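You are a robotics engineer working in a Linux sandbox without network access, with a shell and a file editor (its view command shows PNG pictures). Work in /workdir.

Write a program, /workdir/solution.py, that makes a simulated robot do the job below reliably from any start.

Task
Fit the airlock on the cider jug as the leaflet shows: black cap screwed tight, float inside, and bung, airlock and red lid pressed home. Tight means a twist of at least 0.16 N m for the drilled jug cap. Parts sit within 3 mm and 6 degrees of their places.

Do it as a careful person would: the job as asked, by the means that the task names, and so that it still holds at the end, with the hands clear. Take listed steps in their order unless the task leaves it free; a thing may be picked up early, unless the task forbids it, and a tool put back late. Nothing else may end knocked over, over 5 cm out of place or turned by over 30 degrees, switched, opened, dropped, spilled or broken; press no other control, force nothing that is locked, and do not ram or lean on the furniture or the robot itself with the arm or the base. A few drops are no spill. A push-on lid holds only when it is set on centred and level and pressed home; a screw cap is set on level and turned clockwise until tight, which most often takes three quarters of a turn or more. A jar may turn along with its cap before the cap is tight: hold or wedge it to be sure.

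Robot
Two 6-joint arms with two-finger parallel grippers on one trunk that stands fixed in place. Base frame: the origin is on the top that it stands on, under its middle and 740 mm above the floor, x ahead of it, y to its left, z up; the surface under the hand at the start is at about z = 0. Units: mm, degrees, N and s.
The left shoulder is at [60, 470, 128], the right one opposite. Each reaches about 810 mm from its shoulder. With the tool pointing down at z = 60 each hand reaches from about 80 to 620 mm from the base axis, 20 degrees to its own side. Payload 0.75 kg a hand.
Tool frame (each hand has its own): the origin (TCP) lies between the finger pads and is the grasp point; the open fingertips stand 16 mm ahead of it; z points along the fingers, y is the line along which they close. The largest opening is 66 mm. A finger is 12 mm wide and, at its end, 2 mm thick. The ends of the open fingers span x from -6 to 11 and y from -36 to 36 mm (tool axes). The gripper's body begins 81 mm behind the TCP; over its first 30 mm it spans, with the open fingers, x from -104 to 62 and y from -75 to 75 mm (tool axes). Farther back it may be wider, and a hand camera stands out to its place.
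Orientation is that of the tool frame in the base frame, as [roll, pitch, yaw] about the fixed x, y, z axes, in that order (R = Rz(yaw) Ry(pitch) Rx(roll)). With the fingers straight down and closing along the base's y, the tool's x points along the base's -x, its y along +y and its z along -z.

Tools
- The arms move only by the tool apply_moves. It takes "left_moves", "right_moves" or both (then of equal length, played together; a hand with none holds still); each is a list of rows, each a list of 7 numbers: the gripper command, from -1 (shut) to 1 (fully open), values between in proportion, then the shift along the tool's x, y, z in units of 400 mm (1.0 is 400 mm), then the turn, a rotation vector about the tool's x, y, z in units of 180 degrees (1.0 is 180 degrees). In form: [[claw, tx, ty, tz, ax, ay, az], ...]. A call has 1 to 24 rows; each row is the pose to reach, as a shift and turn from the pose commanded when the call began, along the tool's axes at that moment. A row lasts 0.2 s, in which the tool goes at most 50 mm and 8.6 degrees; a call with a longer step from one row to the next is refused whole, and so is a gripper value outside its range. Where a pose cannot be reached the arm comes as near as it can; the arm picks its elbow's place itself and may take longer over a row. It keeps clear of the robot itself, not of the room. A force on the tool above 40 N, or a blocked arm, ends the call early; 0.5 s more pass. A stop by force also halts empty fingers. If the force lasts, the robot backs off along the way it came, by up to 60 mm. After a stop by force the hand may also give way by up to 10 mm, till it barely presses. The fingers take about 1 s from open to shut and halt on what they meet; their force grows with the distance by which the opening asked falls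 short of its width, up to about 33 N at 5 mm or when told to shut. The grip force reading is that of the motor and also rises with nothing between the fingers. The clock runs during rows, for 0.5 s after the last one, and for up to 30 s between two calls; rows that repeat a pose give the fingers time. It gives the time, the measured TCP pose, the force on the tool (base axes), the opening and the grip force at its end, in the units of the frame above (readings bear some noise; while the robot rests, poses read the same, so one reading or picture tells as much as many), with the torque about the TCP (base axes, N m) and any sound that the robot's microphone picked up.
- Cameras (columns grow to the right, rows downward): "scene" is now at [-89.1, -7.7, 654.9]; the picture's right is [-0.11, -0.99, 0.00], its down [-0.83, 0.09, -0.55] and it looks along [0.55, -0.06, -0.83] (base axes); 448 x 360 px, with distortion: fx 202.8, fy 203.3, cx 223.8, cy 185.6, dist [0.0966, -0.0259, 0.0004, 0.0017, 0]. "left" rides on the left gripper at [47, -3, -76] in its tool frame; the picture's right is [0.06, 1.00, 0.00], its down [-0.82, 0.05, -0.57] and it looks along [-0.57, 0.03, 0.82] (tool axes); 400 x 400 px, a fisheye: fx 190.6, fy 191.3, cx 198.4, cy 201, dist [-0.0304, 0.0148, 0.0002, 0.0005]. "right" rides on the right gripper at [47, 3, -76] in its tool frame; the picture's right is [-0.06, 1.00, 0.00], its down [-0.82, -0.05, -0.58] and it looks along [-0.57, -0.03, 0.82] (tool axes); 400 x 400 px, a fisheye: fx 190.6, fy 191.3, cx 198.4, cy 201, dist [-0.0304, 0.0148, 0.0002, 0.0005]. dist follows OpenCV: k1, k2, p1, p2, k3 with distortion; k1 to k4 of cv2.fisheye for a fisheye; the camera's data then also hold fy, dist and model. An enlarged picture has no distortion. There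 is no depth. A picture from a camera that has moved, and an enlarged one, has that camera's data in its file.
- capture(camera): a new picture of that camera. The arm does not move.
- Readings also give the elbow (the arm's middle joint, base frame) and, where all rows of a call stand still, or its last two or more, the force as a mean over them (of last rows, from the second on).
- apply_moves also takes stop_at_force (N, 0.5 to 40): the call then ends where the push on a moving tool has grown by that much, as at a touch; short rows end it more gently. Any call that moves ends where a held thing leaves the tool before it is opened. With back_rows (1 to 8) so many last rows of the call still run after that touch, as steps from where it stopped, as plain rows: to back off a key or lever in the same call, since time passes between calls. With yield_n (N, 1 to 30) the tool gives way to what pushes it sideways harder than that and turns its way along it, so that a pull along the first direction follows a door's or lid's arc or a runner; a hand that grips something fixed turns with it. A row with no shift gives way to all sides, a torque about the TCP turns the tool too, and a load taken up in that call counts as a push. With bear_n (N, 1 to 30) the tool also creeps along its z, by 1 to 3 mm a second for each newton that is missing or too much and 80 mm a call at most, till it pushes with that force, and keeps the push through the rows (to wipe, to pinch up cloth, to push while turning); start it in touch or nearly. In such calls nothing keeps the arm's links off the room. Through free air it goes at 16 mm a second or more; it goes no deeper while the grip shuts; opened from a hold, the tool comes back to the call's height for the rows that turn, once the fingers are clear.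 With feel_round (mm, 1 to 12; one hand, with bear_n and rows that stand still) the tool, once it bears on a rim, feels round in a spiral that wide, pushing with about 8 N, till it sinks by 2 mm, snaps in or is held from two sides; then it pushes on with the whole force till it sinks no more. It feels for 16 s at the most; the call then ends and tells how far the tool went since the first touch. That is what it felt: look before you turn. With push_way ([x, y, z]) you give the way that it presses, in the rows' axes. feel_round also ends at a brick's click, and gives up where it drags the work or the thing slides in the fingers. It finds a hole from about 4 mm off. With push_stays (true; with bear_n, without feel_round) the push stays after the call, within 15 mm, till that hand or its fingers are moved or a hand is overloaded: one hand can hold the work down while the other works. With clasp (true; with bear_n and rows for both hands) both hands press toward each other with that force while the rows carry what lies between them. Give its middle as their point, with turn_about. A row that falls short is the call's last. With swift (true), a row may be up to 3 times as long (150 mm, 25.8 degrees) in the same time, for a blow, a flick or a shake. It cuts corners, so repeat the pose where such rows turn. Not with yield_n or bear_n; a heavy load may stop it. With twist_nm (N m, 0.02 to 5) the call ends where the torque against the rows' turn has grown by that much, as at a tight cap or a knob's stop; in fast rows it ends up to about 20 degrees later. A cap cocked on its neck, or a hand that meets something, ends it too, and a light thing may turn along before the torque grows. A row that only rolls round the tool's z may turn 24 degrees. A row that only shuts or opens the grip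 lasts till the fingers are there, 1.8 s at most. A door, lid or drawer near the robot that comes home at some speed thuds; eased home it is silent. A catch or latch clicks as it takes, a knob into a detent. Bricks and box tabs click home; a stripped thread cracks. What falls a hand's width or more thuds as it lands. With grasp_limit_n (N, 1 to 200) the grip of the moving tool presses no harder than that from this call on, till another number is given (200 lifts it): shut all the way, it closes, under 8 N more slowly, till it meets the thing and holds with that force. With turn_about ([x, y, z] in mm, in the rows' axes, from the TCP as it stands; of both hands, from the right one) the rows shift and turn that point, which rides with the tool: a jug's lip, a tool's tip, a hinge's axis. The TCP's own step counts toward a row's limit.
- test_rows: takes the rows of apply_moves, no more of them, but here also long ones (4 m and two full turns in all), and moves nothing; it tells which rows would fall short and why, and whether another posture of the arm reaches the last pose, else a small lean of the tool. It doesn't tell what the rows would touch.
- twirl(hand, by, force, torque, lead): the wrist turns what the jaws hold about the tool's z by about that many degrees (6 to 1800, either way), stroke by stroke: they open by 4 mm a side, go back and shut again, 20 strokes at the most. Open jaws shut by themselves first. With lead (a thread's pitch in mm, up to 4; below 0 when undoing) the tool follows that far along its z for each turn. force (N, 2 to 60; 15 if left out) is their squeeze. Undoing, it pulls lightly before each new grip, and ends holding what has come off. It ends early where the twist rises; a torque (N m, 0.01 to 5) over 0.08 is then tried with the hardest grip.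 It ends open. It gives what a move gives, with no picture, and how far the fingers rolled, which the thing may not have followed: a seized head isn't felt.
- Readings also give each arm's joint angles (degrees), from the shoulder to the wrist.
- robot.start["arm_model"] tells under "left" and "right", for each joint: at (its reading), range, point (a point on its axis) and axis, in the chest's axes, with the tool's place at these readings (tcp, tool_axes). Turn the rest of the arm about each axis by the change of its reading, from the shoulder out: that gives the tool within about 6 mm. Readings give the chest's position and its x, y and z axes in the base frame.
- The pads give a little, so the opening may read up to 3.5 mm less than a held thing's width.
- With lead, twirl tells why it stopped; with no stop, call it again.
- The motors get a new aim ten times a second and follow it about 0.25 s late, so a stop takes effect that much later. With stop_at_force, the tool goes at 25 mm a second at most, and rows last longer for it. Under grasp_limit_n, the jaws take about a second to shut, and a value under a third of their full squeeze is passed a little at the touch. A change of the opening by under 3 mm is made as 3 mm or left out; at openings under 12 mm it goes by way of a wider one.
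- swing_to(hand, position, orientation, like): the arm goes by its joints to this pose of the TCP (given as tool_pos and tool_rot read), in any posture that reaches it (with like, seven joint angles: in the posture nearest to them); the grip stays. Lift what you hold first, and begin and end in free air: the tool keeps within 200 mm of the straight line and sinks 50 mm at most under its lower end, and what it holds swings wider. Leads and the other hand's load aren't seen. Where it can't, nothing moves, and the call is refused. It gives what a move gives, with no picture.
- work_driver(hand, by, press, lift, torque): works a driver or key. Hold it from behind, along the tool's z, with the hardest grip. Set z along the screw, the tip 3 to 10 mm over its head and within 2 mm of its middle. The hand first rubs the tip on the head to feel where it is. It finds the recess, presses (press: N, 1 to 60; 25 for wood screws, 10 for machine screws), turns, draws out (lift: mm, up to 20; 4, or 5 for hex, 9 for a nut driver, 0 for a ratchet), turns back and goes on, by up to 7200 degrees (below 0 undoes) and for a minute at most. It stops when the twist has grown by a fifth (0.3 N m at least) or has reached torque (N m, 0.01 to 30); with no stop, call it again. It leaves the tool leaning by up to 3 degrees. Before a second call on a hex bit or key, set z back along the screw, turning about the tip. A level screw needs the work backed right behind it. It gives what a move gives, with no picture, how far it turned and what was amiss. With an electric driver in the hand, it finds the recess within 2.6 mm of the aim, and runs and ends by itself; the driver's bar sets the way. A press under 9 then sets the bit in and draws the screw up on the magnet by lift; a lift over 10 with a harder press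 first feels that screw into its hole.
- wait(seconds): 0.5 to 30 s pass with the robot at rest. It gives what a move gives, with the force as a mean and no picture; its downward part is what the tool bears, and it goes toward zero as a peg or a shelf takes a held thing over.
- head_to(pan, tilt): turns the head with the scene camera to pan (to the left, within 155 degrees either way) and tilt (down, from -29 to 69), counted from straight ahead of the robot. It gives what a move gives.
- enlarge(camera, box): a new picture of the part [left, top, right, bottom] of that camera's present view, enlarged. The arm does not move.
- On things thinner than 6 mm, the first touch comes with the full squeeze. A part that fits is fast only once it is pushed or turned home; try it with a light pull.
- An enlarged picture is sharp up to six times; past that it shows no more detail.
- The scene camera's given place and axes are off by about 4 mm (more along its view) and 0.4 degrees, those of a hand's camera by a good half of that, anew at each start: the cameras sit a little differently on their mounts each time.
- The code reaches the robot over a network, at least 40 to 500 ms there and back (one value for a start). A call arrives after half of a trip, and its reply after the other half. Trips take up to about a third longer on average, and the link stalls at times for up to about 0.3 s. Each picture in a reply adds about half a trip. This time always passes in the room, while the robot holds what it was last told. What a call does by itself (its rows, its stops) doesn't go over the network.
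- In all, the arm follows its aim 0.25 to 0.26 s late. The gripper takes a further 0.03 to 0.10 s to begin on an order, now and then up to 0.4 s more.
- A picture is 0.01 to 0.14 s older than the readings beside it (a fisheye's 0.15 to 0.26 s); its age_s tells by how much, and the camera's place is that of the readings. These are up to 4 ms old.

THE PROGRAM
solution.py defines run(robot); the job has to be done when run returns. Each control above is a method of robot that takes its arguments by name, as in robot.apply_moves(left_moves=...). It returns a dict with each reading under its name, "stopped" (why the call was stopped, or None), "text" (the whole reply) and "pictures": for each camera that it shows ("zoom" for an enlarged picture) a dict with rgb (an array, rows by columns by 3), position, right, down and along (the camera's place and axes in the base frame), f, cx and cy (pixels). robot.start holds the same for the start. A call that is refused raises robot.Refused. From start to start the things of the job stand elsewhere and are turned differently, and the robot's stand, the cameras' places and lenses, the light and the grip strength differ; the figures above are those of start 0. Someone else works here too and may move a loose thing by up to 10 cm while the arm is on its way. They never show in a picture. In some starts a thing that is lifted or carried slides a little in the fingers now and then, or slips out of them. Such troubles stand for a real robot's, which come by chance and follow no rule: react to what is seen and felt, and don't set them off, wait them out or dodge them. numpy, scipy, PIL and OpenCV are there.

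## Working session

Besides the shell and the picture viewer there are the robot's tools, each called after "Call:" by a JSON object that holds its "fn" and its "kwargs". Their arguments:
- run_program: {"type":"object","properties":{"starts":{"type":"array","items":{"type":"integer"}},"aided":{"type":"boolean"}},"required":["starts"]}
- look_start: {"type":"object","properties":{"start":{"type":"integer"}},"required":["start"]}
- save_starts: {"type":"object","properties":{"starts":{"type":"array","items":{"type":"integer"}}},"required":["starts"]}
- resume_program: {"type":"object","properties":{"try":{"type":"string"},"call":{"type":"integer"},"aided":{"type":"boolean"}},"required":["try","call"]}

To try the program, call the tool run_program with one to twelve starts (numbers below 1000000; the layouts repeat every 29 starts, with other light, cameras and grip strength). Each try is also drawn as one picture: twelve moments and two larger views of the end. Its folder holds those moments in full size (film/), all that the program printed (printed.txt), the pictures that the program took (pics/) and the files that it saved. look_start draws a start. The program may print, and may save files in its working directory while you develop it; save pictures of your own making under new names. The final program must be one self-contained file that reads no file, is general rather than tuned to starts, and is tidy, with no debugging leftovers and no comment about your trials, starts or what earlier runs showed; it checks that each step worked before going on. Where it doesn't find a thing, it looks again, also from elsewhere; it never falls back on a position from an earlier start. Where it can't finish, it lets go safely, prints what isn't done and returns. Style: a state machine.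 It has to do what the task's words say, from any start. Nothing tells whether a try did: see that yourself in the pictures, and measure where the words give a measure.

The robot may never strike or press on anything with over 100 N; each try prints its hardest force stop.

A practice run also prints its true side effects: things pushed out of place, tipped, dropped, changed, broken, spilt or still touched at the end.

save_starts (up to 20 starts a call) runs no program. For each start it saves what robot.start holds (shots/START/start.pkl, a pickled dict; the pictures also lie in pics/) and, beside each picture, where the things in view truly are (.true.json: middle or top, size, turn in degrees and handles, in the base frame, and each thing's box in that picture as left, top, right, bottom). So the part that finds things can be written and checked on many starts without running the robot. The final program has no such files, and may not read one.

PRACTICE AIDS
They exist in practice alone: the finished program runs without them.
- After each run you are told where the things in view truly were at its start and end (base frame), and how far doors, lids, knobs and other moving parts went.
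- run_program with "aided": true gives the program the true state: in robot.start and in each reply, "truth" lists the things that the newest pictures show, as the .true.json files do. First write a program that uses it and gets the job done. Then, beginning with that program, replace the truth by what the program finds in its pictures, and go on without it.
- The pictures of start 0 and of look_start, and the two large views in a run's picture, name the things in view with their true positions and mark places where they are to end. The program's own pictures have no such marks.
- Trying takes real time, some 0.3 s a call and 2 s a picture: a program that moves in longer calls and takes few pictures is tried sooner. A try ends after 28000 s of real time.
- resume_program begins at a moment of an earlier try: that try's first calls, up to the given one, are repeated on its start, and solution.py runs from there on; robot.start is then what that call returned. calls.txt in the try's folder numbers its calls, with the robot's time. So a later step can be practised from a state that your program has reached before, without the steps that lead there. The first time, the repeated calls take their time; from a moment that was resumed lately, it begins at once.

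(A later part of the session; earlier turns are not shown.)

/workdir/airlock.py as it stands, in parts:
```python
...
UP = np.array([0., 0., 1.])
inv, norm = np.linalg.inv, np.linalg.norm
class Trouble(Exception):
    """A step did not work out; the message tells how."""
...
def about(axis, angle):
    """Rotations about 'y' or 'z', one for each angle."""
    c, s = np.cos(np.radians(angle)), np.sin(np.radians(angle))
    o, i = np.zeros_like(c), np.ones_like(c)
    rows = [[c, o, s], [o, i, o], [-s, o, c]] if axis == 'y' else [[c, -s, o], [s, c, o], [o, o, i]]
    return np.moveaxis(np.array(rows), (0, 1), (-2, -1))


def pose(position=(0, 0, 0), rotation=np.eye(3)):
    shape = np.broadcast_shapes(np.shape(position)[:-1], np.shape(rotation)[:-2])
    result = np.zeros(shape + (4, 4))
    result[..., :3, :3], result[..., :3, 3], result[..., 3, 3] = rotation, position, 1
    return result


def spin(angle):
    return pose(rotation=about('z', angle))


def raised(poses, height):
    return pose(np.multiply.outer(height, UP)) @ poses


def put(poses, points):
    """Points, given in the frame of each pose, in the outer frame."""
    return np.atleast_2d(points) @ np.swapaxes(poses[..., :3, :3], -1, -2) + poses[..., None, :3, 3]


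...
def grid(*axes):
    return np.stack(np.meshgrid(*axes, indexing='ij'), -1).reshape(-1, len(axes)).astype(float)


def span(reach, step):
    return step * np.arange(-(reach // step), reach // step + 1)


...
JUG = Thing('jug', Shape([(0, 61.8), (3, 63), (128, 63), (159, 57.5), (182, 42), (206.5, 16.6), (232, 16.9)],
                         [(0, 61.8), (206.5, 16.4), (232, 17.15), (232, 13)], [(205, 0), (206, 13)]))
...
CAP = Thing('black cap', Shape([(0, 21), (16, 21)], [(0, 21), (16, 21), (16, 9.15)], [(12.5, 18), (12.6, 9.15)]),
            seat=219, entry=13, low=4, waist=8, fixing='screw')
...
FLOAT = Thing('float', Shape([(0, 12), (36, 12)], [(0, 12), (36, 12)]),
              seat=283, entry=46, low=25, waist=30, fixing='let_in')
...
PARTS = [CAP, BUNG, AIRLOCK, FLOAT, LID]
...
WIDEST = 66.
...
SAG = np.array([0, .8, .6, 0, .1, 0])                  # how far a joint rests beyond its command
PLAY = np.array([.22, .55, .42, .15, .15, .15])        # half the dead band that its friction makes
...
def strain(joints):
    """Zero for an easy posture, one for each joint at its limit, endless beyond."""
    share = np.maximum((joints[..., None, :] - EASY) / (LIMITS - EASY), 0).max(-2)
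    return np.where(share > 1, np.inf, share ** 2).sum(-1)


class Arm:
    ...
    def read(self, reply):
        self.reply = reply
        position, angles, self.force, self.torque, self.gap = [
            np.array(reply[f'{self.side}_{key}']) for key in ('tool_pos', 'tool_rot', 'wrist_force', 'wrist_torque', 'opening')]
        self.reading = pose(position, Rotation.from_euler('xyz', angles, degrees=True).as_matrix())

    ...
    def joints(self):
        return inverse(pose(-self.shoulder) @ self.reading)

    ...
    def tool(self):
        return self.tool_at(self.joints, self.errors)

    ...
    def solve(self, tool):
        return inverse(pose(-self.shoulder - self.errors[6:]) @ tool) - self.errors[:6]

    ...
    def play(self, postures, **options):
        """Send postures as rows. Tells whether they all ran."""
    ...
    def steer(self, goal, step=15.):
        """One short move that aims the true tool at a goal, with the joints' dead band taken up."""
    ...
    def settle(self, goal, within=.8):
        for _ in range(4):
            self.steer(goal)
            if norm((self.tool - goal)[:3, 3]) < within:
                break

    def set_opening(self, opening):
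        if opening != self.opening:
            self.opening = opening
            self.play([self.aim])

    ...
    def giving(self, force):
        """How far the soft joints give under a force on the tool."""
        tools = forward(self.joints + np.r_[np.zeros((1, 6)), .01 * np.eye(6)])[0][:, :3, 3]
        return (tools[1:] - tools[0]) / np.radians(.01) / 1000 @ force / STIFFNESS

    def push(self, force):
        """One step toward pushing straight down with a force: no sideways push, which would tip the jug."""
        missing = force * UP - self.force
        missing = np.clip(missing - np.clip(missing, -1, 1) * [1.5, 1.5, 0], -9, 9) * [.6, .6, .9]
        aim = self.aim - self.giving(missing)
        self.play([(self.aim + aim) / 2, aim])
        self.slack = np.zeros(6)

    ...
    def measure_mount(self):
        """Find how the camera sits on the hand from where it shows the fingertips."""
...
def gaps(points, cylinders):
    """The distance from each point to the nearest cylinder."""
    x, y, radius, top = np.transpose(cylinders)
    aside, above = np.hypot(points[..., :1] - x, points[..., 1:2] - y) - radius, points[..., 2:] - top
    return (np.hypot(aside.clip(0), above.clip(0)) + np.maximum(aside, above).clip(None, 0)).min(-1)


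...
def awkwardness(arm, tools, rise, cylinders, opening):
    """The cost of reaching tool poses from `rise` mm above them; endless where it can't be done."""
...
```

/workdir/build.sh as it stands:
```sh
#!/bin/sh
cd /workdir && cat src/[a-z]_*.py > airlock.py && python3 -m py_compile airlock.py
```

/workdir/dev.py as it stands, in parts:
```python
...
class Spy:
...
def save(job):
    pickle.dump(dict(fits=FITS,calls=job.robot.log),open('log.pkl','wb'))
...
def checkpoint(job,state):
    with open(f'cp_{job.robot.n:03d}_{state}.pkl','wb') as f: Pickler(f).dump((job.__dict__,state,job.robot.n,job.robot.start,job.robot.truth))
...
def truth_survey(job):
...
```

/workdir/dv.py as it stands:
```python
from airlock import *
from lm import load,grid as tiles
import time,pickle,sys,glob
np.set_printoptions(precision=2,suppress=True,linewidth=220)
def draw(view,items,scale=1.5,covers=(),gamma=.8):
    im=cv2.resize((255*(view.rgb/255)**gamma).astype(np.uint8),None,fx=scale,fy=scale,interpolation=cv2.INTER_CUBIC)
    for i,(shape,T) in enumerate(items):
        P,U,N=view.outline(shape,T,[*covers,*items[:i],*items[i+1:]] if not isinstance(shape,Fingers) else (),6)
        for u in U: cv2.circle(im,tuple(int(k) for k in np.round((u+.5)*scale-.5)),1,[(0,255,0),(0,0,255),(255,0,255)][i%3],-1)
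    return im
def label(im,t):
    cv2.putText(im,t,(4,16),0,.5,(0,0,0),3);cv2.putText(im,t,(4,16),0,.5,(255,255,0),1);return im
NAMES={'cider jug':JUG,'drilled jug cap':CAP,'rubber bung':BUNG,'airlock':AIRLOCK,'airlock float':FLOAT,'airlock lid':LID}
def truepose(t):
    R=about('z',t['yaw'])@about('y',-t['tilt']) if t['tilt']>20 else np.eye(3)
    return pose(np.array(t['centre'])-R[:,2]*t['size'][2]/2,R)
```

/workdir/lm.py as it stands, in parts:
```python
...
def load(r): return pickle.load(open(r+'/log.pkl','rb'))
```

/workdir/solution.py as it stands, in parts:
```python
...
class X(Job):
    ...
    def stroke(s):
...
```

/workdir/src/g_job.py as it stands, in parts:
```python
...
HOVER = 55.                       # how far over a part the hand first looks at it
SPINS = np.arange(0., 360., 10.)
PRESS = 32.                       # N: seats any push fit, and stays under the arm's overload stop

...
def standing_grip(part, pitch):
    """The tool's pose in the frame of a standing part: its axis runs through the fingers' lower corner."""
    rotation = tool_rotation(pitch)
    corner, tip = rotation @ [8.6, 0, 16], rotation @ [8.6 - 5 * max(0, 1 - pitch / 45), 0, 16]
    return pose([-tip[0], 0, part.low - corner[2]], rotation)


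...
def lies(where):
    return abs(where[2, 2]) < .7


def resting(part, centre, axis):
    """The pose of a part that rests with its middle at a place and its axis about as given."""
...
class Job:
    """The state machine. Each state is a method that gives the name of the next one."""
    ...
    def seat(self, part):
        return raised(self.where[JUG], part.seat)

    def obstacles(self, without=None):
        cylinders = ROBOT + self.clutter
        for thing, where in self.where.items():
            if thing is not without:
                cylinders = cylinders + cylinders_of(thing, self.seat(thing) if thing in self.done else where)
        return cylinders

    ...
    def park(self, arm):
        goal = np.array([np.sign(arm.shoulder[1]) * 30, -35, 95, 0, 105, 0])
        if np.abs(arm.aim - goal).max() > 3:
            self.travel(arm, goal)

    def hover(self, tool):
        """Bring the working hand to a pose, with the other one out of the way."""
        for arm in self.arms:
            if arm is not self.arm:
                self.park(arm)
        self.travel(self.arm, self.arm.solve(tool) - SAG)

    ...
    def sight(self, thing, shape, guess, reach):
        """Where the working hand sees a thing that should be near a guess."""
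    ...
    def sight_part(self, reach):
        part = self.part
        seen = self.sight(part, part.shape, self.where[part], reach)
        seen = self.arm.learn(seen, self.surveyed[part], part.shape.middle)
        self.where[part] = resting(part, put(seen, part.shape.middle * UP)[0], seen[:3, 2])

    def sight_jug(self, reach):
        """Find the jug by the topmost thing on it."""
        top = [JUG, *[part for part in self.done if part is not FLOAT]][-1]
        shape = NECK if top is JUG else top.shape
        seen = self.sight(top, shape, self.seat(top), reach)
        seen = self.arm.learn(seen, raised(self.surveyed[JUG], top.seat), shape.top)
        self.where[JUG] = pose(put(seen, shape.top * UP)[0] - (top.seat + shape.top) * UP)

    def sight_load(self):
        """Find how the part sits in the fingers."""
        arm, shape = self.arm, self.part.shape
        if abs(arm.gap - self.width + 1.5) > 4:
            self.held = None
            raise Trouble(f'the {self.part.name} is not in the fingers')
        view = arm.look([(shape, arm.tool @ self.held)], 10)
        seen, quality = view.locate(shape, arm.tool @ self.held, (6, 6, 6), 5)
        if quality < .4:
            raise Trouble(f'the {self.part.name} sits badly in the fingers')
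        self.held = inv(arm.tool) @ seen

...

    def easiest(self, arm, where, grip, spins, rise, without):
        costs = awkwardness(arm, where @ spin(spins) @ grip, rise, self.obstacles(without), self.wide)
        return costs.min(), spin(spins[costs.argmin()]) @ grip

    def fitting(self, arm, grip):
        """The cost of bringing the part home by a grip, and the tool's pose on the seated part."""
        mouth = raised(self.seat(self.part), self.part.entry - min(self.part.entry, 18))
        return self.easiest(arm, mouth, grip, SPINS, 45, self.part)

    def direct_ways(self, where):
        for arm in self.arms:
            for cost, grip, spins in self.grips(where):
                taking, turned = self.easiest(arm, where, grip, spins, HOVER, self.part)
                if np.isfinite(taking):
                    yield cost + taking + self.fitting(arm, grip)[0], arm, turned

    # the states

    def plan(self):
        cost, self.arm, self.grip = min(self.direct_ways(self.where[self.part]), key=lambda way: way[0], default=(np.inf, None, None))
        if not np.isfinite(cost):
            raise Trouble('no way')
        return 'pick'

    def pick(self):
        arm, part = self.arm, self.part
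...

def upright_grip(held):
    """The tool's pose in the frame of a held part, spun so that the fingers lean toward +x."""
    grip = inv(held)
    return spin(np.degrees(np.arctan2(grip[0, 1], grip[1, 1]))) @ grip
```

```bash
cd /workdir; sed -n 60,140p runs/011_start8/printed.txt | cut -c1-210
```

```text
turn 30    c96 t141 gap 41.0 F [-3.9 -4.5  1.3] T [-0.11 -0.02  0.09] q [ 46.  15.  68.  -1. 100. -96.] lag [-0.  -0.  -0.5 -0.  -0.1  0.4] off [-0.1  0.1 -0.2]
turn 45    c97 t142 gap 40.9 F [-6.1 -5.9  0.3] T [-0.14  0.03  0.12] q [ 46.  15.  67.  -1. 100. -81.] lag [-0.   0.1 -0.6 -0.2  0.   0.7] off [-0.4  0.3 -0.3]
turn 60    c98 t144 gap 40.9 F [-2.8 -3.7  1.8] T [-0.27  0.24  0.12] q [ 46.  15.  67.  -1. 100. -66.] lag [-0.1 -0.  -0.4 -0.2 -0.2  0.6] off [-0.7  0.7 -0.3]
turn 75    c99 t145 gap 40.9 F [-4.7 -5.5  1.1] T [ 0.1  -0.08  0.17] q [ 46.  16.  66.  -2. 100. -51.] lag [-0.1 -0.2 -0.3 -0.  -0.2  0.5] off [-0.4  0.9 -0.7]
turn 90    c100 t147 gap 40.9 F [-3.4 -3.7  1.1] T [-0.15  0.06  0.08] q [ 46.  16.  66.  -2. 100. -36.] lag [-0.1 -0.  -0.5 -0.1  0.1  0.7] off [-0.5  0.9 -0.9]
turn 105   c101 t148 gap 40.9 F [-4.2 -4.2  1.2] T [-0.14  0.06  0.08] q [ 46.  16.  66.  -2. 101. -21.] lag [-0.2 -0.2 -0.3  0.  -0.   0.5] off [-0.5  1.2 -1. ]
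turn 120   c102 t150 gap 40.8 F [-2.1 -1.   3.6] T [-0.1  -0.13  0.15] q [ 46.  16.  66.  -2. 101.  -6.] lag [-0.2 -0.3 -0.2  0.1  0.   0.4] off [-0.1  1.5 -1.2]
turn 135   c103 t151 gap 40.8 F [-0.6  0.   2.4] T [-0.02 -0.16  0.12] q [ 46.  16.  66.  -2. 101.   9.] lag [-0.3 -0.3 -0.1  0.3  0.   0.3] off [-0.1  1.5 -1.4]
turn 150   c104 t152 gap 40.8 F [0.6 1.7 3.2] T [-0.19 -0.24  0.08] q [ 46.  16.  66.  -2. 101.  24.] lag [-0.3 -0.5  0.1  0.3 -0.   0.2] off [ 0.1  1.8 -1.5]
turn 165   c105 t154 gap 40.7 F [5.1 5.6 9.3] T [-0.12 -0.16  0.13] q [ 46.  16.  66.  -2. 101.  38.] lag [-0.3 -0.6  0.2  0.3 -0.2  0.6] off [ 0.1  1.7 -1.9]
turn 180   c106 t155 gap 40.7 F [ 6.6  7.1 10. ] T [-0.2   0.04  0.14] q [ 45.  16.  66.  -2. 101.  54.] lag [-0.3 -0.8  0.4  0.4 -0.2  0.2] off [ 0.4  1.6 -2.3]
turn 195   c107 t157 gap 40.6 F [7.5 7.8 9.8] T [-0.35  0.01  0.03] q [ 45.  16.  66.  -1. 101.  68.] lag [-0.3 -0.9  0.5  0.4 -0.3  0.4] off [ 0.4  1.6 -2.6]
turn 210   c108 t158 gap 40.5 F [7.8 8.6 9.4] T [-0.36  0.19  0.09] q [ 45.  15.  67.  -1. 100.  83.] lag [-0.2 -0.7  0.3  0.2 -0.   0.2] off [ 0.5  1.9 -2.9]
turn 225   c109 t159 gap 40.5 F [6.2 5.  6.8] T [-0.09 -0.13  0.12] q [ 45.  15.  68.  -1. 100.  98.] lag [-0.1 -0.6  0.1  0.1  0.2  0.3] off [ 0.8  1.6 -3.1]
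turn 240   c110 t161 gap 40.5 F [7.8 6.9 8.9] T [-0.21  0.04  0.13] q [ 45.  15.  68.  -1. 100. 113.] lag [-0.1 -0.6  0.2  0.1  0.1  0.4] off [ 0.8  1.7 -3.2]
turn 255   c111 t162 gap 40.5 F [6.3 4.9 8.7] T [-0.1  -0.11  0.13] q [ 45.  14.  68.  -1. 100. 128.] lag [-0.  -0.8  0.4  0.1 -0.1  0.5] off [ 1.2  1.5 -3.4]
turn 270   c112 t164 gap 40.5 F [7.1 6.7 9.9] T [-0.16  0.03  0.12] q [ 45.  14.  69.  -1.  99. 143.] lag [ 0.  -0.6  0.1  0.   0.1  0.4] off [ 1.3  1.2 -3.6]
turn 285   c113 t165 gap 40.5 F [4.7 5.2 8. ] T [-0.14 -0.3   0.14] q [ 45.  14.  69.  -1.  99. 159.] lag [ 0.1 -0.6  0.2  0.1 -0.   0.4] off [ 1.5  1.  -3.8]
   truth after stroke [([356.0, -163.0, 116.0], 41.0, 0), ([356.0, -163.0, 228.0], -72.0, 0)]
unload     c115 t166 gap 40.5 F [-1.9 -0.3  1. ] T [-0.07 -0.57 -0.02] q [ 45.  14.  69.  -1.  99. 159.] lag [ 0.  -1.3 -0.3  0.2 -0.5  0.3] off [ 1.6  1.1 -3.8]
regrip (30, 0)
   fit#9 black cap q=0.78 shift [ 0.7  0.1 -2.2] tilt [ 0.2  0.1 -0. ]
   jug z 1.3252340193918428 err [ 0.29 -0.15  0.08  1.19 -2.11  1.32 -2.77 -2.32 -1.37]
grip       c124 t185 gap 41.5 F [ 3.7  3.6 -0.2] T [0.01 0.04 0.02] q [  46.   14.   69.   -1.   99. -125.] lag [ 0.1 -1.5 -0.1 -0.1  0.   0.3] off [0.2 1.1 0.4]
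turn 15    c125 t186 gap 41.5 F [-4.4 -4.9  1.2] T [-0.3   0.06  0.21] q [  46.   14.   68.   -1.   99. -111.] lag [ 0.  -0.  -0.5 -0.  -0.1  0.8] off [0.5 1.1 0.4]
turn 30    c126 t188 gap 41.5 F [-2.3 -4.4  1.1] T [-0.19  0.29  0.42] q [ 46.  15.  68.  -1.  99. -96.] lag [ 0.   0.1 -0.6 -0.1 -0.   0.8] off [0.3 0.9 0.4]
turn 45    c127 t189 gap 41.2 F [-5.4 -7.9  0.3] T [ 0.1  -0.06  0.35] q [ 46.  15.  68.  -1.  99. -81.] lag [-0.  -0.  -0.6 -0.  -0.2  1. ] off [ 0.5  0.7 -0.4]
turn 60    c128 t191 gap 40.5 F [-5.4 -5.4 -0.4] T [ 0.03 -0.19  0.52] q [ 46.  15.  67.  -2.  99. -66.] lag [-0.2 -0.  -0.5  0.1 -0.1  1. ] off [ 0.5  1.  -0.7]
turn 75    c129 t192 gap 40.4 F [-4.1 -4.5  2.2] T [-0.08 -0.22  0.64] q [ 46.  15.  67.  -1. 100. -51.] lag [-0.2 -0.  -0.5 -0.  -0.1  1.3] off [ 0.1  1.1 -0.9]
turn 90    c130 t193 gap 40.4 F [-4.6 -6.2  0.1] T [ 0.25 -0.12  0.48] q [ 46.  16.  67.  -2. 100. -36.] lag [-0.1 -0.1 -0.4  0.1 -0.1  0.9] off [ 1.   0.  -0.7]
turn 105   c131 t195 gap 40.4 F [-1.4 -2.   3.2] T [-0.11 -0.21  0.62] q [ 46.  16.  67.  -2. 100. -22.] lag [-0.1 -0.1 -0.5  0.1 -0.   1.3] off [ 1.2 -0.4 -1.2]
turn 120   c132 t196 gap 40.4 F [1.  0.4 5.6] T [-0.28 -0.16  0.55] q [ 46.  16.  67.  -2. 100.  -7.] lag [-0.1 -0.3 -0.2  0.3 -0.1  1.3] off [ 1.7 -0.8 -1.2]
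turn 135   c133 t198 gap 40.4 F [4.1 2.4 7.2] T [-0.32  0.05  0.72] q [ 46.  16.  67.  -2. 100.   8.] lag [-0.1 -0.2 -0.3  0.3 -0.   1.5] off [ 1.4 -1.3 -1.3]
turn 150   c134 t199 gap 40.4 F [2.4 1.2 6.1] T [-0.14  0.03  0.54] q [ 45.  16.  67.  -2. 100.  23.] lag [-0.2 -0.3 -0.2  0.3 -0.2  1.1] off [ 0.5 -1.6 -1.4]
turn 165   c135 t200 gap 40.4 F [ 1.  -1.4  4.1] T [ 0.03 -0.03  0.51] q [ 45.  16.  67.  -1. 100.  38.] lag [-0.1 -0.5  0.1  0.2 -0.6  1. ] off [-0.6 -1.9 -1.5]
turn 180   c136 t202 gap 40.5 F [1.7 1.5 6. ] T [-0.03  0.04  0.57] q [ 45.  16.  67.  -1. 100.  53.] lag [-0.2 -0.6  0.2  0.  -0.6  1.1] off [-1.4 -0.9 -1.5]
turn 195   c137 t203 gap 40.5 F [-2.1 -2.9 -0.2] T [ 0.16 -0.17  0.48] q [ 45.  15.  67.  -1. 100.  68.] lag [-0.3 -0.7  0.3  0.1 -0.5  0.8] off [-1.8 -0.1 -1.5]
turn 210   c138 t205 gap 40.5 F [1.3 0.8 2. ] T [ 0.03 -0.17  0.49] q [ 45.  15.  68.  -1. 100.  83.] lag [-0.3 -0.8  0.4  0.1 -0.5  0.9] off [-1.8  0.7 -1.7]
turn 225   c139 t206 gap 40.5 F [5.4 6.5 8.1] T [-0.1   0.2   0.51] q [ 45.  15.  68.  -1. 100.  98.] lag [-0.3 -0.9  0.5  0.1 -0.4  1.1] off [-1.8  1.4 -1.9]
turn 240   c140 t207 gap 40.5 F [5.8 3.8 9.2] T [-0.04 -0.02  0.67] q [ 45.  14.  69.  -1.  99. 113.] lag [-0.2 -0.6  0.2 -0.1 -0.2  1.3] off [-2.6  1.5 -2.1]
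turn 255   c141 t209 gap 40.5 F [3.  3.6 6.6] T [-0.05 -0.17  0.47] q [ 45.  14.  69.  -1.  99. 128.] lag [-0.3 -0.6  0.2 -0.1 -0.2  1. ] off [-3.   2.3 -2.2]
turn 270   c142 t210 gap 40.6 F [2.3 2.8 6.1] T [-0.09 -0.14  0.58] q [ 45.  14.  69.  -1.  99. 143.] lag [-0.3 -0.7  0.3 -0.1 -0.2  1.1] off [-2.4  3.4 -2.5]
turn 285   c143 t211 gap 40.7 F [1.  1.9 2.6] T [ 0.03 -0.18  0.56] q [ 46.  14.  70.  -1.  98. 158.] lag [-0.4 -0.7  0.3 -0.  -0.1  1.1] off [-2.4  4.2 -3.1]
   truth after stroke [([355.0, -159.0, 116.0], 171.0, 0), ([355.0, -159.0, 227.0], 24.0, 0)]
unload     c145 t213 gap 40.7 F [1.3 1.4 1.4] T [ 0.04 -0.14  0.58] q [ 46.  14.  70.  -1.  98. 158.] lag [-0.3 -1.   0.2  0.  -0.1  1.1] off [-2.4  4.2 -3.1]
regrip (30, 0)
   fit#10 black cap q=0.83 shift [-1.6  4.4 -1.5] tilt [ 0.3 -0.3 -0. ]
   jug z -0.053482010127027024 err [ 0.24 -0.18  0.06  1.09 -2.02  1.45 -2.92 -2.49 -1.57]
grip       c155 t233 gap 41.2 F [3.5 4.3 0.7] T [0.12 0.12 0.  ] q [  47.   15.   68.   -1.   99. -125.] lag [-0.2 -1.4 -0.4 -0.  -0.3 -0.1] off [1.  0.4 0.3]
turn 15    c156 t234 gap 40.4 F [-5.7 -7.3  0.3] T [ 0.15 -0.11  0.7 ] q [  47.   15.   68.   -1.   99. -111.] lag [ 0.  -0.1 -0.4 -0.1 -0.3  1.4] off [0.5 0.1 0. ]
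turn 30    c157 t236 gap 40.4 F [-7.2 -7.9 -1.1] T [ 0.26 -0.45  0.56] q [ 47.  15.  67.  -1. 100. -96.] lag [-0.3 -0.3 -0.1  0.  -0.6  1.1] off [-0.4  1.7 -0.1]
turn 45    c158 t237 gap 40.4 F [-6.3 -6.  -0.5] T [ 0.1  -0.4   0.61] q [ 47.  16.  67.  -1. 100. -81.] lag [-0.3 -0.2 -0.2  0.1 -0.3  1. ] off [ 0.4  1.7 -0.2]
turn 60    c159 t238 gap 40.4 F [-6.3 -6.3 -0.2] T [ 0.05 -0.22  0.54] q [ 47.  16.  66.  -1. 100. -66.] lag [-0.2 -0.2 -0.3 -0.1 -0.   1. ] off [ 0.5  1.4 -0.5]
turn 75    c160 t240 gap 40.4 F [1.3 1.  3.7] T [-0.19 -0.22  0.58] q [ 47.  16.  66.  -2. 100. -51.] lag [-0.1 -0.3 -0.1  0.2 -0.2  1.2] off [ 1.4 -0.1 -0.4]
turn 90    c161 t241 gap 40.4 F [-3.3 -4.3  1.9] T [-0.04 -0.21  0.54] q [ 46.  16.  66.  -2. 100. -36.] lag [-0.1 -0.2 -0.2  0.4 -0.2  1.2] off [ 1.6 -1.4 -0.6]
turn 105   c162 t243 gap 40.5 F [2.7 1.9 7.6] T [-0.21 -0.2   0.58] q [ 46.  16.  66.  -2. 100. -21.] lag [-0.1 -0.3 -0.1  0.1 -0.2  1.1] off [ 0.7 -0.4 -0.8]
turn 120   c163 t244 gap 40.5 F [3.2 2.  4.9] T [-0.09 -0.04  0.49] q [ 46.  16.  66.  -2. 100.  -6.] lag [-0.1 -0.4 -0.1  0.2 -0.3  0.9] off [ 0.7 -1.2 -0.9]
turn 135   c164 t245 gap 40.5 F [-0.7 -1.9  4.2] T [-0.04 -0.02  0.5 ] q [ 46.  16.  66.  -2. 100.   9.] lag [-0.1 -0.5  0.   0.3 -0.4  1.1] off [ 0.2 -1.6 -1.2]
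turn 150   c165 t247 gap 40.5 F [ 4.4  4.1 10.1] T [-0.43  0.06  0.59] q [ 46.  16.  66.  -1. 101.  23.] lag [-0.1 -0.6  0.2  0.1 -0.6  1.2] off [-0.7 -1.2 -1.3]
turn 165   c166 t248 gap 40.5 F [1.6 2.3 6.7] T [-0.01 -0.02  0.63] q [ 46.  16.  66.  -1. 100.  38.] lag [-0.3 -0.6  0.2  0.1 -0.3  1. ] off [-1.7  0.8 -1.7]
turn 180   c167 t250 gap 40.5 F [4.8 3.4 8. ] T [-0.05  0.03  0.68] q [ 46.  16.  67.  -1. 100.  53.] lag [-0.4 -0.6  0.2  0.2 -0.2  1.4] off [-1.5  1.3 -1.9]
turn 195   c168 t251 gap 40.5 F [8.2 7.1 9.1] T [-0.22  0.37  0.61] q [ 46.  16.  67.  -1. 100.  68.] lag [-0.3 -0.6  0.  -0.1 -0.1  1.1] off [-2.9  1.9 -2.4]
turn 210   c169 t253 gap 40.6 F [ 7.   5.9 10. ] T [-0.18  0.39  0.52] q [ 46.  15.  68.  -1. 100.  83.] lag [-0.3 -0.5 -0.  -0.  -0.1  1.1] off [-2.9  1.7 -2.8]
turn 225   c170 t254 gap 40.7 F [-0.8 -1.1  2.8] T [ 0.11 -0.23  0.39] q [46. 15. 68. -1. 99. 99.] lag [-0.4 -0.6  0.1  0.2 -0.2  0.7] off [-2.9  1.7 -3.1]
turn 240   c171 t255 gap 40.6 F [6.  5.2 8. ] T [-0.06  0.19  0.72] q [ 46.  15.  68.  -1.  99. 113.] lag [-0.4 -0.7  0.2 -0.1 -0.2  1.3] off [-3.   3.3 -3.5]
turn 255   c172 t257 gap 40.5 F [1.7 1.1 4.9] T [0.05 0.16 0.56] q [ 46.  15.  69.  -1.  99. 128.] lag [-0.3 -0.7  0.2  0.1 -0.2  1.4] off [-2.1  2.9 -4. ]
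turn 270   c173 t258 gap 40.6 F [1.5 0.7 3. ] T [0.05 0.08 0.73] q [ 46.  14.  69.  -1.  98. 143.] lag [-0.3 -0.5 -0.  -0.1 -0.   1.3] off [-2.3  3.6 -4.5]
turn 285   c174 t260 gap 40.6 F [3.  3.2 6.2] T [-0.13 -0.14  0.64] q [ 46.  14.  70.  -1.  98. 158.] lag [-0.2 -0.6  0.1  0.1 -0.2  1.3] off [-1.1  2.9 -5. ]
   truth after stroke [([354.0, -155.0, 116.0], -96.0, 0), ([354.0, -155.0, 227.0], 117.0, 0)]
unload     c176 t261 gap 40.6 F [2.1 0.9 0.2] T [0.05 0.   0.71] q [ 46.  14.  70.  -1.  98. 159.] lag [-0.2 -1.  -0.4  0.2 -0.3  1.1] off [-1.   2.8 -5. ]
   errors [ 0.24 -0.18  0.06  1.09 -2.02  1.45 -2.92 -2.49 -1.57] mount [-0.2  -0.56  0.73]
```

View /workdir/runs/011_start8/film.png

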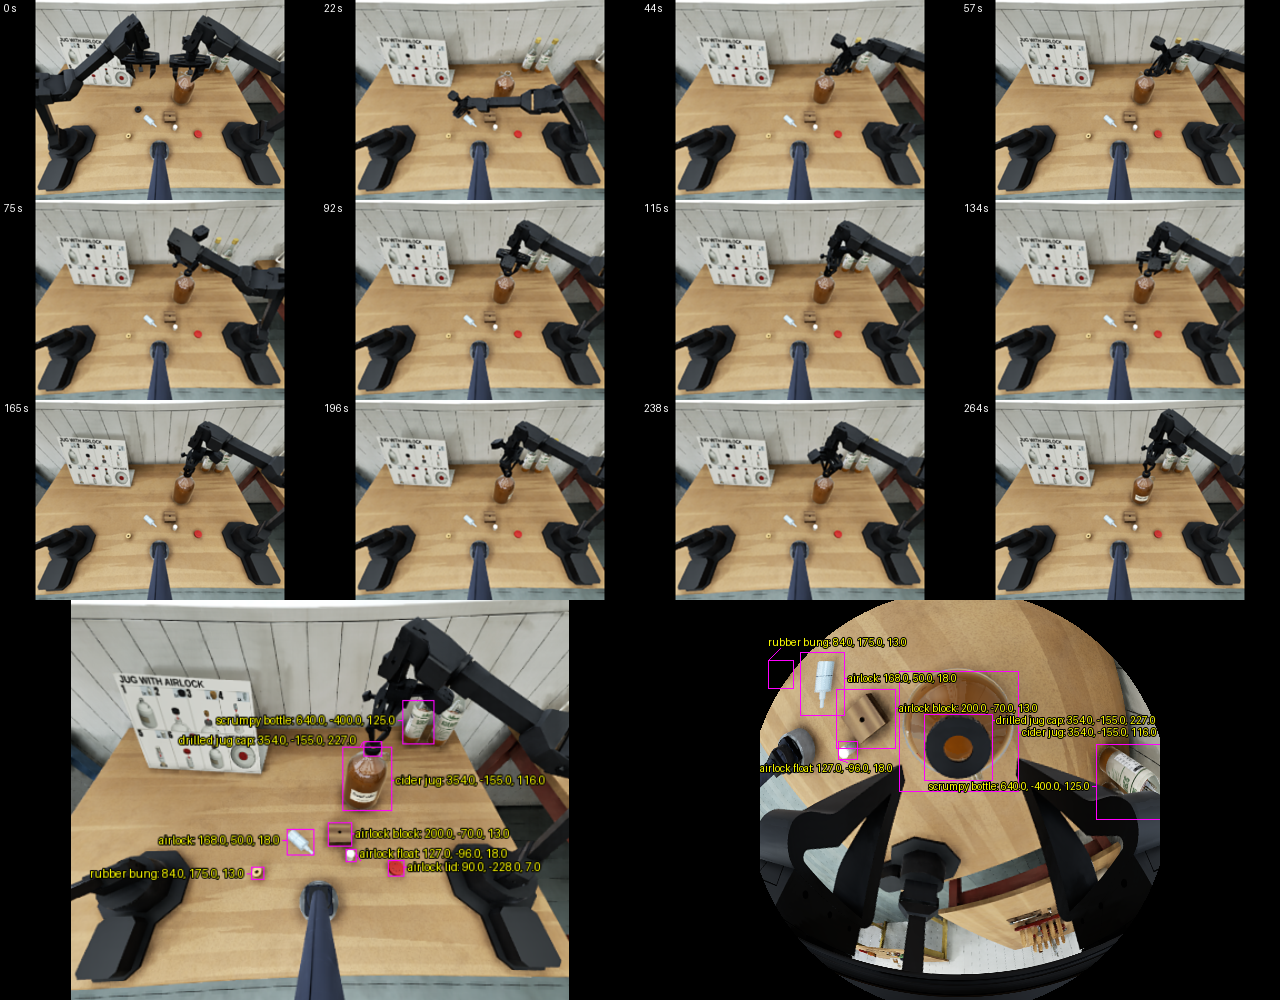

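```bash
cd /workdir; python3 - <<'E'
import re
s=open('src/g_job.py').read()
head,rest=s.split("    # the states\n")
tail=rest[rest.index("def upright_grip"):]
states='''    def relays(self, where):
        """Ways to set the part down at a free place from which a hand can bring it home."""
        part = self.part
        spots = grid(np.arange(150, 451, 50), span(200, 50), [put(where, part.shape.middle * UP)[0, 2]])
        spots = spots[gaps(spots * [1, 1, 0], self.obstacles(part)) > part.shape.middle + 50]
        axes = about('z', np.arange(0, 360, 30)) @ [1, 0, 0] if lies(where) else [UP]
        places = np.array([resting(part, spot, axis) for spot in spots for axis in axes])
        onward, bring = [], []
        for arm in self.arms:
            for cost, grip, spins in self.grips(where):
                there = awkwardness(arm, places[:, None] @ spin(spins) @ grip, HOVER, self.obstacles(part), self.wide).min(1)
                taking, turned = self.easiest(arm, where, grip, spins, HOVER, part)
                onward.append(cost + there + self.fitting(arm, grip)[0])
                bring.append((cost + there + taking, arm, turned))
        for costs, arm, grip in bring:
            costs = costs + np.min(onward, 0) + RELAY
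            yield costs.min(), arm, grip, places[costs.argmin()]

    # the states

    def plan(self):
        if len(self.done) == len(PARTS):
            return 'finish'
        ways = list(self.direct_ways(self.where[self.part]))
        if min([way[0] for way in ways], default=np.inf) > RELAY:
            ways += self.relays(self.where[self.part])
        cost, arm, self.grip, self.stopover = min(ways, key=lambda way: way[0])
        if not np.isfinite(cost):
            raise Trouble(f'no hand can bring the {self.part.name} to the jug')
        self.arm = arm
        return 'pick'

    def pick(self):
        arm, part = self.arm, self.part
        arm.opening = WIDEST if arm.mount is None else self.wide
        self.hover(raised(self.where[part] @ self.grip, HOVER))
        if arm.mount is None:
            arm.measure_mount()
        self.sight_part(24)
        arm.opening = self.wide
        arm.steer(raised(self.where[part] @ self.grip, 26))
        self.sight_part(8)
        arm.settle(self.where[part] @ self.grip)
        self.held = inv(arm.tool) @ self.where[part]
        arm.set_opening(0)
        arm.steer(raised(arm.tool, HOVER))
        self.sight_load()
        return 'carry' if self.stopover is None else 'put_down'

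    def put_down(self):
        arm, part, place = self.arm, self.part, self.stopover
        spins = np.array([0.]) if lies(place) else SPINS
        grip = self.easiest(arm, place, upright_grip(self.held), spins, HOVER, part)[1]
        self.hover(raised(place @ grip, HOVER))
        self.sight_load()
        self.goal = place @ grip @ self.held
        arm.settle(self.over_goal(12))
        self.lower(-12)
        self.bear(0)
        landed = arm.tool @ self.held
        self.where[part] = self.surveyed[part] = resting(part, put(landed, part.shape.middle * UP)[0], landed[:3, 2])
        self.let_go()
        self.park(arm)
        return 'plan'

    def carry(self):
        cost, grip = self.fitting(self.arm, upright_grip(self.held))
        self.goal = self.seat(self.part) @ grip @ self.held
        self.hover(self.over_goal(self.part.entry + 30))
        self.aim_at_jug(20)
        return 'set_on'

    def aim_at_jug(self, reach):
        self.sight_jug(reach)
        self.goal[:3, 3] = self.seat(self.part)[:3, 3]

    def over_goal(self, height):
        """The tool pose that holds the part straight over its goal."""
        return raised(self.goal, height) @ inv(self.held)

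    def height(self):
        """How far the held part is over its goal."""
        return (self.arm.tool @ self.held - self.goal)[2, 3]

    def set_on(self):
        arm, part = self.arm, self.part
        self.sight_load()
        arm.settle(self.over_goal(part.entry + 12))
        self.aim_at_jug(6)
        arm.settle(self.over_goal(part.entry + 4), .5)
        self.aim_at_jug(4)
        arm.settle(self.over_goal(part.entry + 2), .5)
        if part is not FLOAT:
            self.lower(-5)
        self.twists = []
        return part.fixing

    def screw(self):
        """Turn the cap clockwise as far as the arm can, or until it is tight."""
        arm, axis = self.arm, pose(self.goal[:3, 3])
        start, tight = inv(axis) @ arm.tool, False
        for angle in range(0, 360, 15):
            level = raised(start, (inv(axis) @ arm.tool - start)[2, 3])
            postures = arm.solve(axis @ spin(-angle - np.array([0, 5, 10, 15.])) @ level)
            if tight or strain(postures).max() > 1.2:
                break
            way = np.clip((postures[-1] - postures[0]) / .5, -1, 1)
            arm.play(postures[1:] - SAG + way * PLAY - arm.giving(6 * UP))
            self.twists.append(arm.torque[2])
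            tight = len(self.twists) > 8 and np.mean(self.twists[-2:]) > np.median(self.twists) + TWIST
        self.bear(0)
        self.proud = self.height()
        self.let_go()
        return 'inspect' if tight else 'regrip'

    def regrip(self):
        """Take the cap anew, where the longest clockwise stroke begins."""
        arm, strokes = self.arm, []
        for pitch in range(0, 61, 10):
            grips = spin(SPINS) @ standing_grip(CAP, pitch)
            costs = awkwardness(arm, self.seat(CAP) @ grips, 35, self.obstacles(CAP), self.wide)
            lengths = [np.argmin(np.r_[np.roll(costs[::-1], k + 1) < 1.2, False]) for k in range(len(SPINS))]
            strokes.append((max(lengths), grips[np.argmax(lengths)]))
        grip = max(strokes, key=lambda stroke: stroke[0])[1]
        self.hover(raised(self.seat(CAP) @ grip, self.proud + 30))
        self.sight_fitted(12)
        self.goal = self.seat(CAP)
        arm.settle(raised(self.goal @ grip, self.proud))
        self.held = inv(arm.tool) @ raised(self.goal, self.proud)
        arm.set_opening(0)
        return 'screw'

    def press(self):
        self.bear(PRESS)
        self.proud = self.height()
        self.bear(0)
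        self.let_go()
        return 'inspect'

    def let_in(self):
        self.arm.settle(self.over_goal(FLOAT.entry - FLOAT.low + 2))
        self.proud = 0
        self.let_go()
        return 'inspect'

    def inspect(self):
        if self.part is not FLOAT:
            self.sight_fitted(8)
        self.done.append(self.part)
        return 'plan'

    def finish(self):
        for arm in self.arms:
            self.park(arm)

    def lower(self, deepest):
        """Let the held part down in small steps until something bears it."""
        owed = 0
        while owed < 3.5 and self.height() > deepest:
            before = self.height()
            self.arm.steer(self.over_goal(before - 2))
            owed = max(0, owed + 1.7 - (before - self.height()))

    def bear(self, force):
        """Push down with a force until it is reached and the hand sinks no more."""
        for _ in range(14):
            before = self.arm.tool[2, 3]
            self.arm.push(force)
            if abs(self.arm.force[2] - force) < 2 and abs(self.arm.tool[2, 3] - before) < .4:
                break

    def let_go(self, rise=40):
        self.arm.set_opening(self.wide)
        self.held = None
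        self.arm.steer(raised(self.arm.tool, rise))


'''
head=head.replace("yield cost + taking + self.fitting(arm, grip)[0], arm, turned","yield cost + taking + self.fitting(arm, grip)[0], arm, turned, None")
head=head.replace('''    def sight_load(self):''','''    def sight_fitted(self, reach):
        """Find the part that has been set on the jug, and how far it stands over its seat."""
        part = self.part
        seen = self.sight(part, part.shape, raised(self.seat(part), self.proud), reach)
        x, y, z = put(seen, part.shape.top * UP)[0]
        self.proud = z - part.shape.top - self.seat(part)[2, 3]
        self.where[JUG] = pose([x, y, self.where[JUG][2, 3]])

    def sight_load(self):''')
head=head.replace("PRESS = 32. ","RELAY = 1.5                       # the cost of setting a part down on its way\nTWIST = .28                       # N m more than a free cap takes: it is tight with room to spare\nPRESS = 32. ")
head=head.replace("""        return self.easiest(arm, mouth, grip, SPINS, 45, self.part)""","""        return self.easiest(arm, mouth, grip, SPINS, 45, *self.done, self.part)""")
head=head.replace("def easiest(self, arm, where, grip, spins, rise, without):","def easiest(self, arm, where, grip, spins, rise, *without):").replace("rise, self.obstacles(without), self.wide)","rise, self.obstacles(*without), self.wide)")
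head=head.replace("def obstacles(self, without=None):","def obstacles(self, *without):").replace("if thing is not without:","if thing not in without:")
open('src/g_job.py','w').write(head+states+tail)
E
./build.sh
cat > t2.py <<'E'
from dev import *
import json
class R:
    Refused=Exception
for s in (range(29) if len(sys.argv)<2 else eval(sys.argv[1])):
    r=R();r.start=pickle.load(open(f'shots/{s}/start.pkl','rb'))
    r.start['truth']=[t for c in('scene','left','right') for t in json.load(open(f'shots/{s}/pics/000_{c}.true.json'))['things']]
    job=Job(Spy(r));truth_survey(job);out=[];t=time.time()
    for p in PARTS:
        try: job.plan()
        except Trouble: out.append('-------');job.done.append(p);continue
        c=min([w[0] for w in job.direct_ways(job.where[p])],default=np.inf)
        out.append(f'{job.arm.side[0]} {c:4.1f} p{np.degrees(np.arccos(-job.grip[2,2])):.0f} '+('' if job.stopover is None else f'R{job.stopover[:2,3].round()}'))
        if p is CAP:
            for arm in job.arms:
                L=[]
                for pitch in range(0,61,10):
                    costs=awkwardness(arm,job.seat(CAP)@spin(SPINS)@standing_grip(CAP,pitch),35,job.obstacles(CAP),job.wide)
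                    L.append(max(np.argmin(np.r_[np.roll(costs[::-1], k + 1) < 1.2, False]) for k in range(36)))
                out[-1]+=f' {arm.side[0]}{10*max(L)}@{10*np.argmax(L)}'
        job.done.append(p)
    print(s,' | '.join(out),round(time.time()-t,1))
E
python3 t2.py
```

```text
0 l  1.1 p40  l270@0 r0@0 | l  0.7 p40  | r  2.4 p90  | l  1.5 p55  | l  0.1 p40  0.5
1 l  1.1 p35  l270@0 r0@0 | l  0.7 p40  | l  0.8 p62  | l  1.6 p55  | r  inf p35 R[400. 100.] 1.7
2 l  1.1 p40  l180@40 r140@40 | l  0.8 p40  | r  0.0 p62  | r  0.2 p45  | r  0.1 p40  0.3
3 l  1.4 p40  l100@50 r70@50 | l  0.8 p40  | l  0.0 p62  | l  0.6 p55  | r  1.4 p55  0.3
4 r  1.0 p40  l0@0 r170@40 | l  inf p35 R[400. 100.] | r  0.3 p70  | r  0.7 p40  | r  0.1 p35  0.4
5 r  1.1 p40  l60@50 r270@0 | l  0.9 p50  | r  1.6 p62  | r  0.0 p40  | r  0.0 p40  0.6
6 l  1.3 p35  l190@50 r50@50 | l  0.9 p35  | r  0.0 p62  | l  0.0 p40  | l  0.0 p40  0.3
7 l  1.5 p35  l180@50 r50@50 | l  1.3 p40  | l  0.1 p62  | l  0.0 p40  | l  0.0 p40  0.3
8 r  1.1 p35  l30@60 r270@0 | r  0.7 p40  | l  0.4 p70  | r  0.0 p40  | r  0.3 p35  0.3
9 l  1.4 p35  l160@50 r140@50 | l  0.7 p40  | r  0.0 p62  | r  0.2 p45  | r  0.2 p45  0.3
10 l  1.1 p35  l270@0 r30@60 | l  0.7 p40  | r  0.2 p70  | l  1.6 p55  | l  0.0 p40  0.7
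11 l  1.1 p40  l130@50 r60@50 | l  0.8 p35  | l  0.1 p70  | l  0.2 p50  | r  inf p35 R[300.   0.] 0.9
12 l  1.6 p45  l60@50 r130@50 | r  0.7 p40  | l  0.0 p62  | r  0.4 p45  | r  0.1 p45  0.6
13 l  1.2 p35  l270@0 r20@60 | l  0.8 p35  | l  0.4 p62  | l  0.0 p40  | l  0.0 p35  0.3
14 l  1.1 p35  l180@40 r40@50 | l  0.8 p35  | r  0.3 p62  | l  0.0 p40  | l  0.9 p55  0.3
15 r  1.0 p40  l270@0 r100@50 | l  0.8 p40  | r  0.1 p62  | r  0.9 p55  | r  0.4 p50  0.3
16 l  1.6 p40  l180@40 r100@50 | l  0.9 p35  | l  0.0 p62  | r  0.9 p55  | l  0.0 p40  0.8
17 l  1.1 p35  l260@0 r30@60 | l  0.8 p35  | r  0.2 p70  | l  0.0 p40  | l  0.2 p45  0.2
18 l  1.1 p40  l100@50 r180@50 | r  0.7 p40  | r  0.0 p62  | r  0.0 p40  | r  0.1 p40  0.3
19 r  1.1 p35  l130@50 r150@40 | l  0.8 p35  | r  0.0 p62  | r  0.1 p40  | r  0.1 p40  0.3
20 r  1.1 p40  l260@0 r130@50 | l  0.8 p40  | l  0.9 p80  | r  0.9 p50  | l  0.2 p30  0.3
21 l  1.1 p40  l170@50 r70@50 | l  0.9 p35  | r  0.0 p62  | l  0.0 p40  | l  0.9 p45  0.3
22 l  1.2 p35  l270@0 r60@50 | l  1.0 p40  | r  0.1 p62  | l  0.1 p40  | l  0.0 p40  0.3
23 r  1.1 p40  l0@0 r270@0 | r  0.7 p40  | r  0.1 p55  | r  0.0 p40  | r  0.0 p40  0.3
24 l  1.1 p40  l180@20 r130@30 | l  1.0 p35  | r  0.1 p62  | r  0.0 p40  | r  0.2 p35  0.3
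25 l  1.1 p35  l270@0 r0@0 | l  0.7 p40  | r  inf p62 R[ 226. -142.] | l  0.0 p40  | r  inf p40 R[400. 100.] 1.7
26 l  1.1 p40  l60@50 r270@0 | r  0.8 p35  | r  0.0 p62  | r  0.0 p40  | r  0.1 p35  0.3
27 l  1.1 p40  l130@50 r150@50 | r  0.7 p40  | r  0.0 p62  | r  0.3 p45  | l  0.1 p45  0.3
28 r  1.1 p40  l160@50 r160@40 | l  0.8 p40  | r  0.2 p70  | r  0.4 p40  | r  0.1 p40  0.3
```

```bash
cd /workdir; sed -i 's/^RELAY = 1.5 /RELAY = 2.5 /' src/g_job.py; ./build.sh
cat > solution.py <<'E'
import sys; sys.path.insert(0,'/workdir')
from dev import *
class X(Job):
    def say(s,tag):
        a=s.arm;print(f'{tag:10s} {a.side[0]} c{s.robot.n} t{s.robot.clock:.0f}','gap',a.gap,'F',a.force,'T',a.torque,'q',a.joints.round(0),*(('off',(a.tool@s.held-s.goal)[:3,3].round(1)) if s.held is not None and hasattr(s,'goal') else ()))
    def scene(s,tag):
        s.robot.capture(camera='scene');print('   truth',tag,[(n[-6:],t['centre'],t['yaw'],t['tilt']) for n,t in s.robot.truth.items() if n=='cider jug' or NAMES.get(n) is s.part])
    def bear(s,force):
        for _ in range(14):
            before=s.arm.tool[2,3];s.arm.push(force);s.say(f'  bear{force:.0f}')
            if abs(s.arm.force[2]-force)<2 and abs(s.arm.tool[2,3]-before)<.4: break
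    def inspect(s):
        print('   felt proud',s.proud,'twists',np.round(s.twists,2));s.scene('fitted');r=Job.inspect(s);print('   seen proud',s.proud);return r
def run(robot):
    job=X(Spy(robot));SPY[0]=job.robot;truth_survey(job)
    try:
        for a in job.arms: job.park(a)
        job.robot.head_to(pan=0,tilt=56)
        P=[job.robot.capture(camera='scene')['pictures']['scene']];truth_survey(job);T=dict(job.robot.truth)
        for x in (74,174,274):
            for y in (90,185): P.append(job.robot.enlarge(camera='scene',box=[x-12,y,x+112,y+100])['pictures']['zoom'])
        pickle.dump((P,T),open('tiles.pkl','wb'))
        state='plan'
        while state:
            checkpoint(job,state);job.say('> '+state);state=getattr(job,state)()
    except Trouble as e: print('TROUBLE',e)
    finally: save(job)
E
```

```text
(no output)
```

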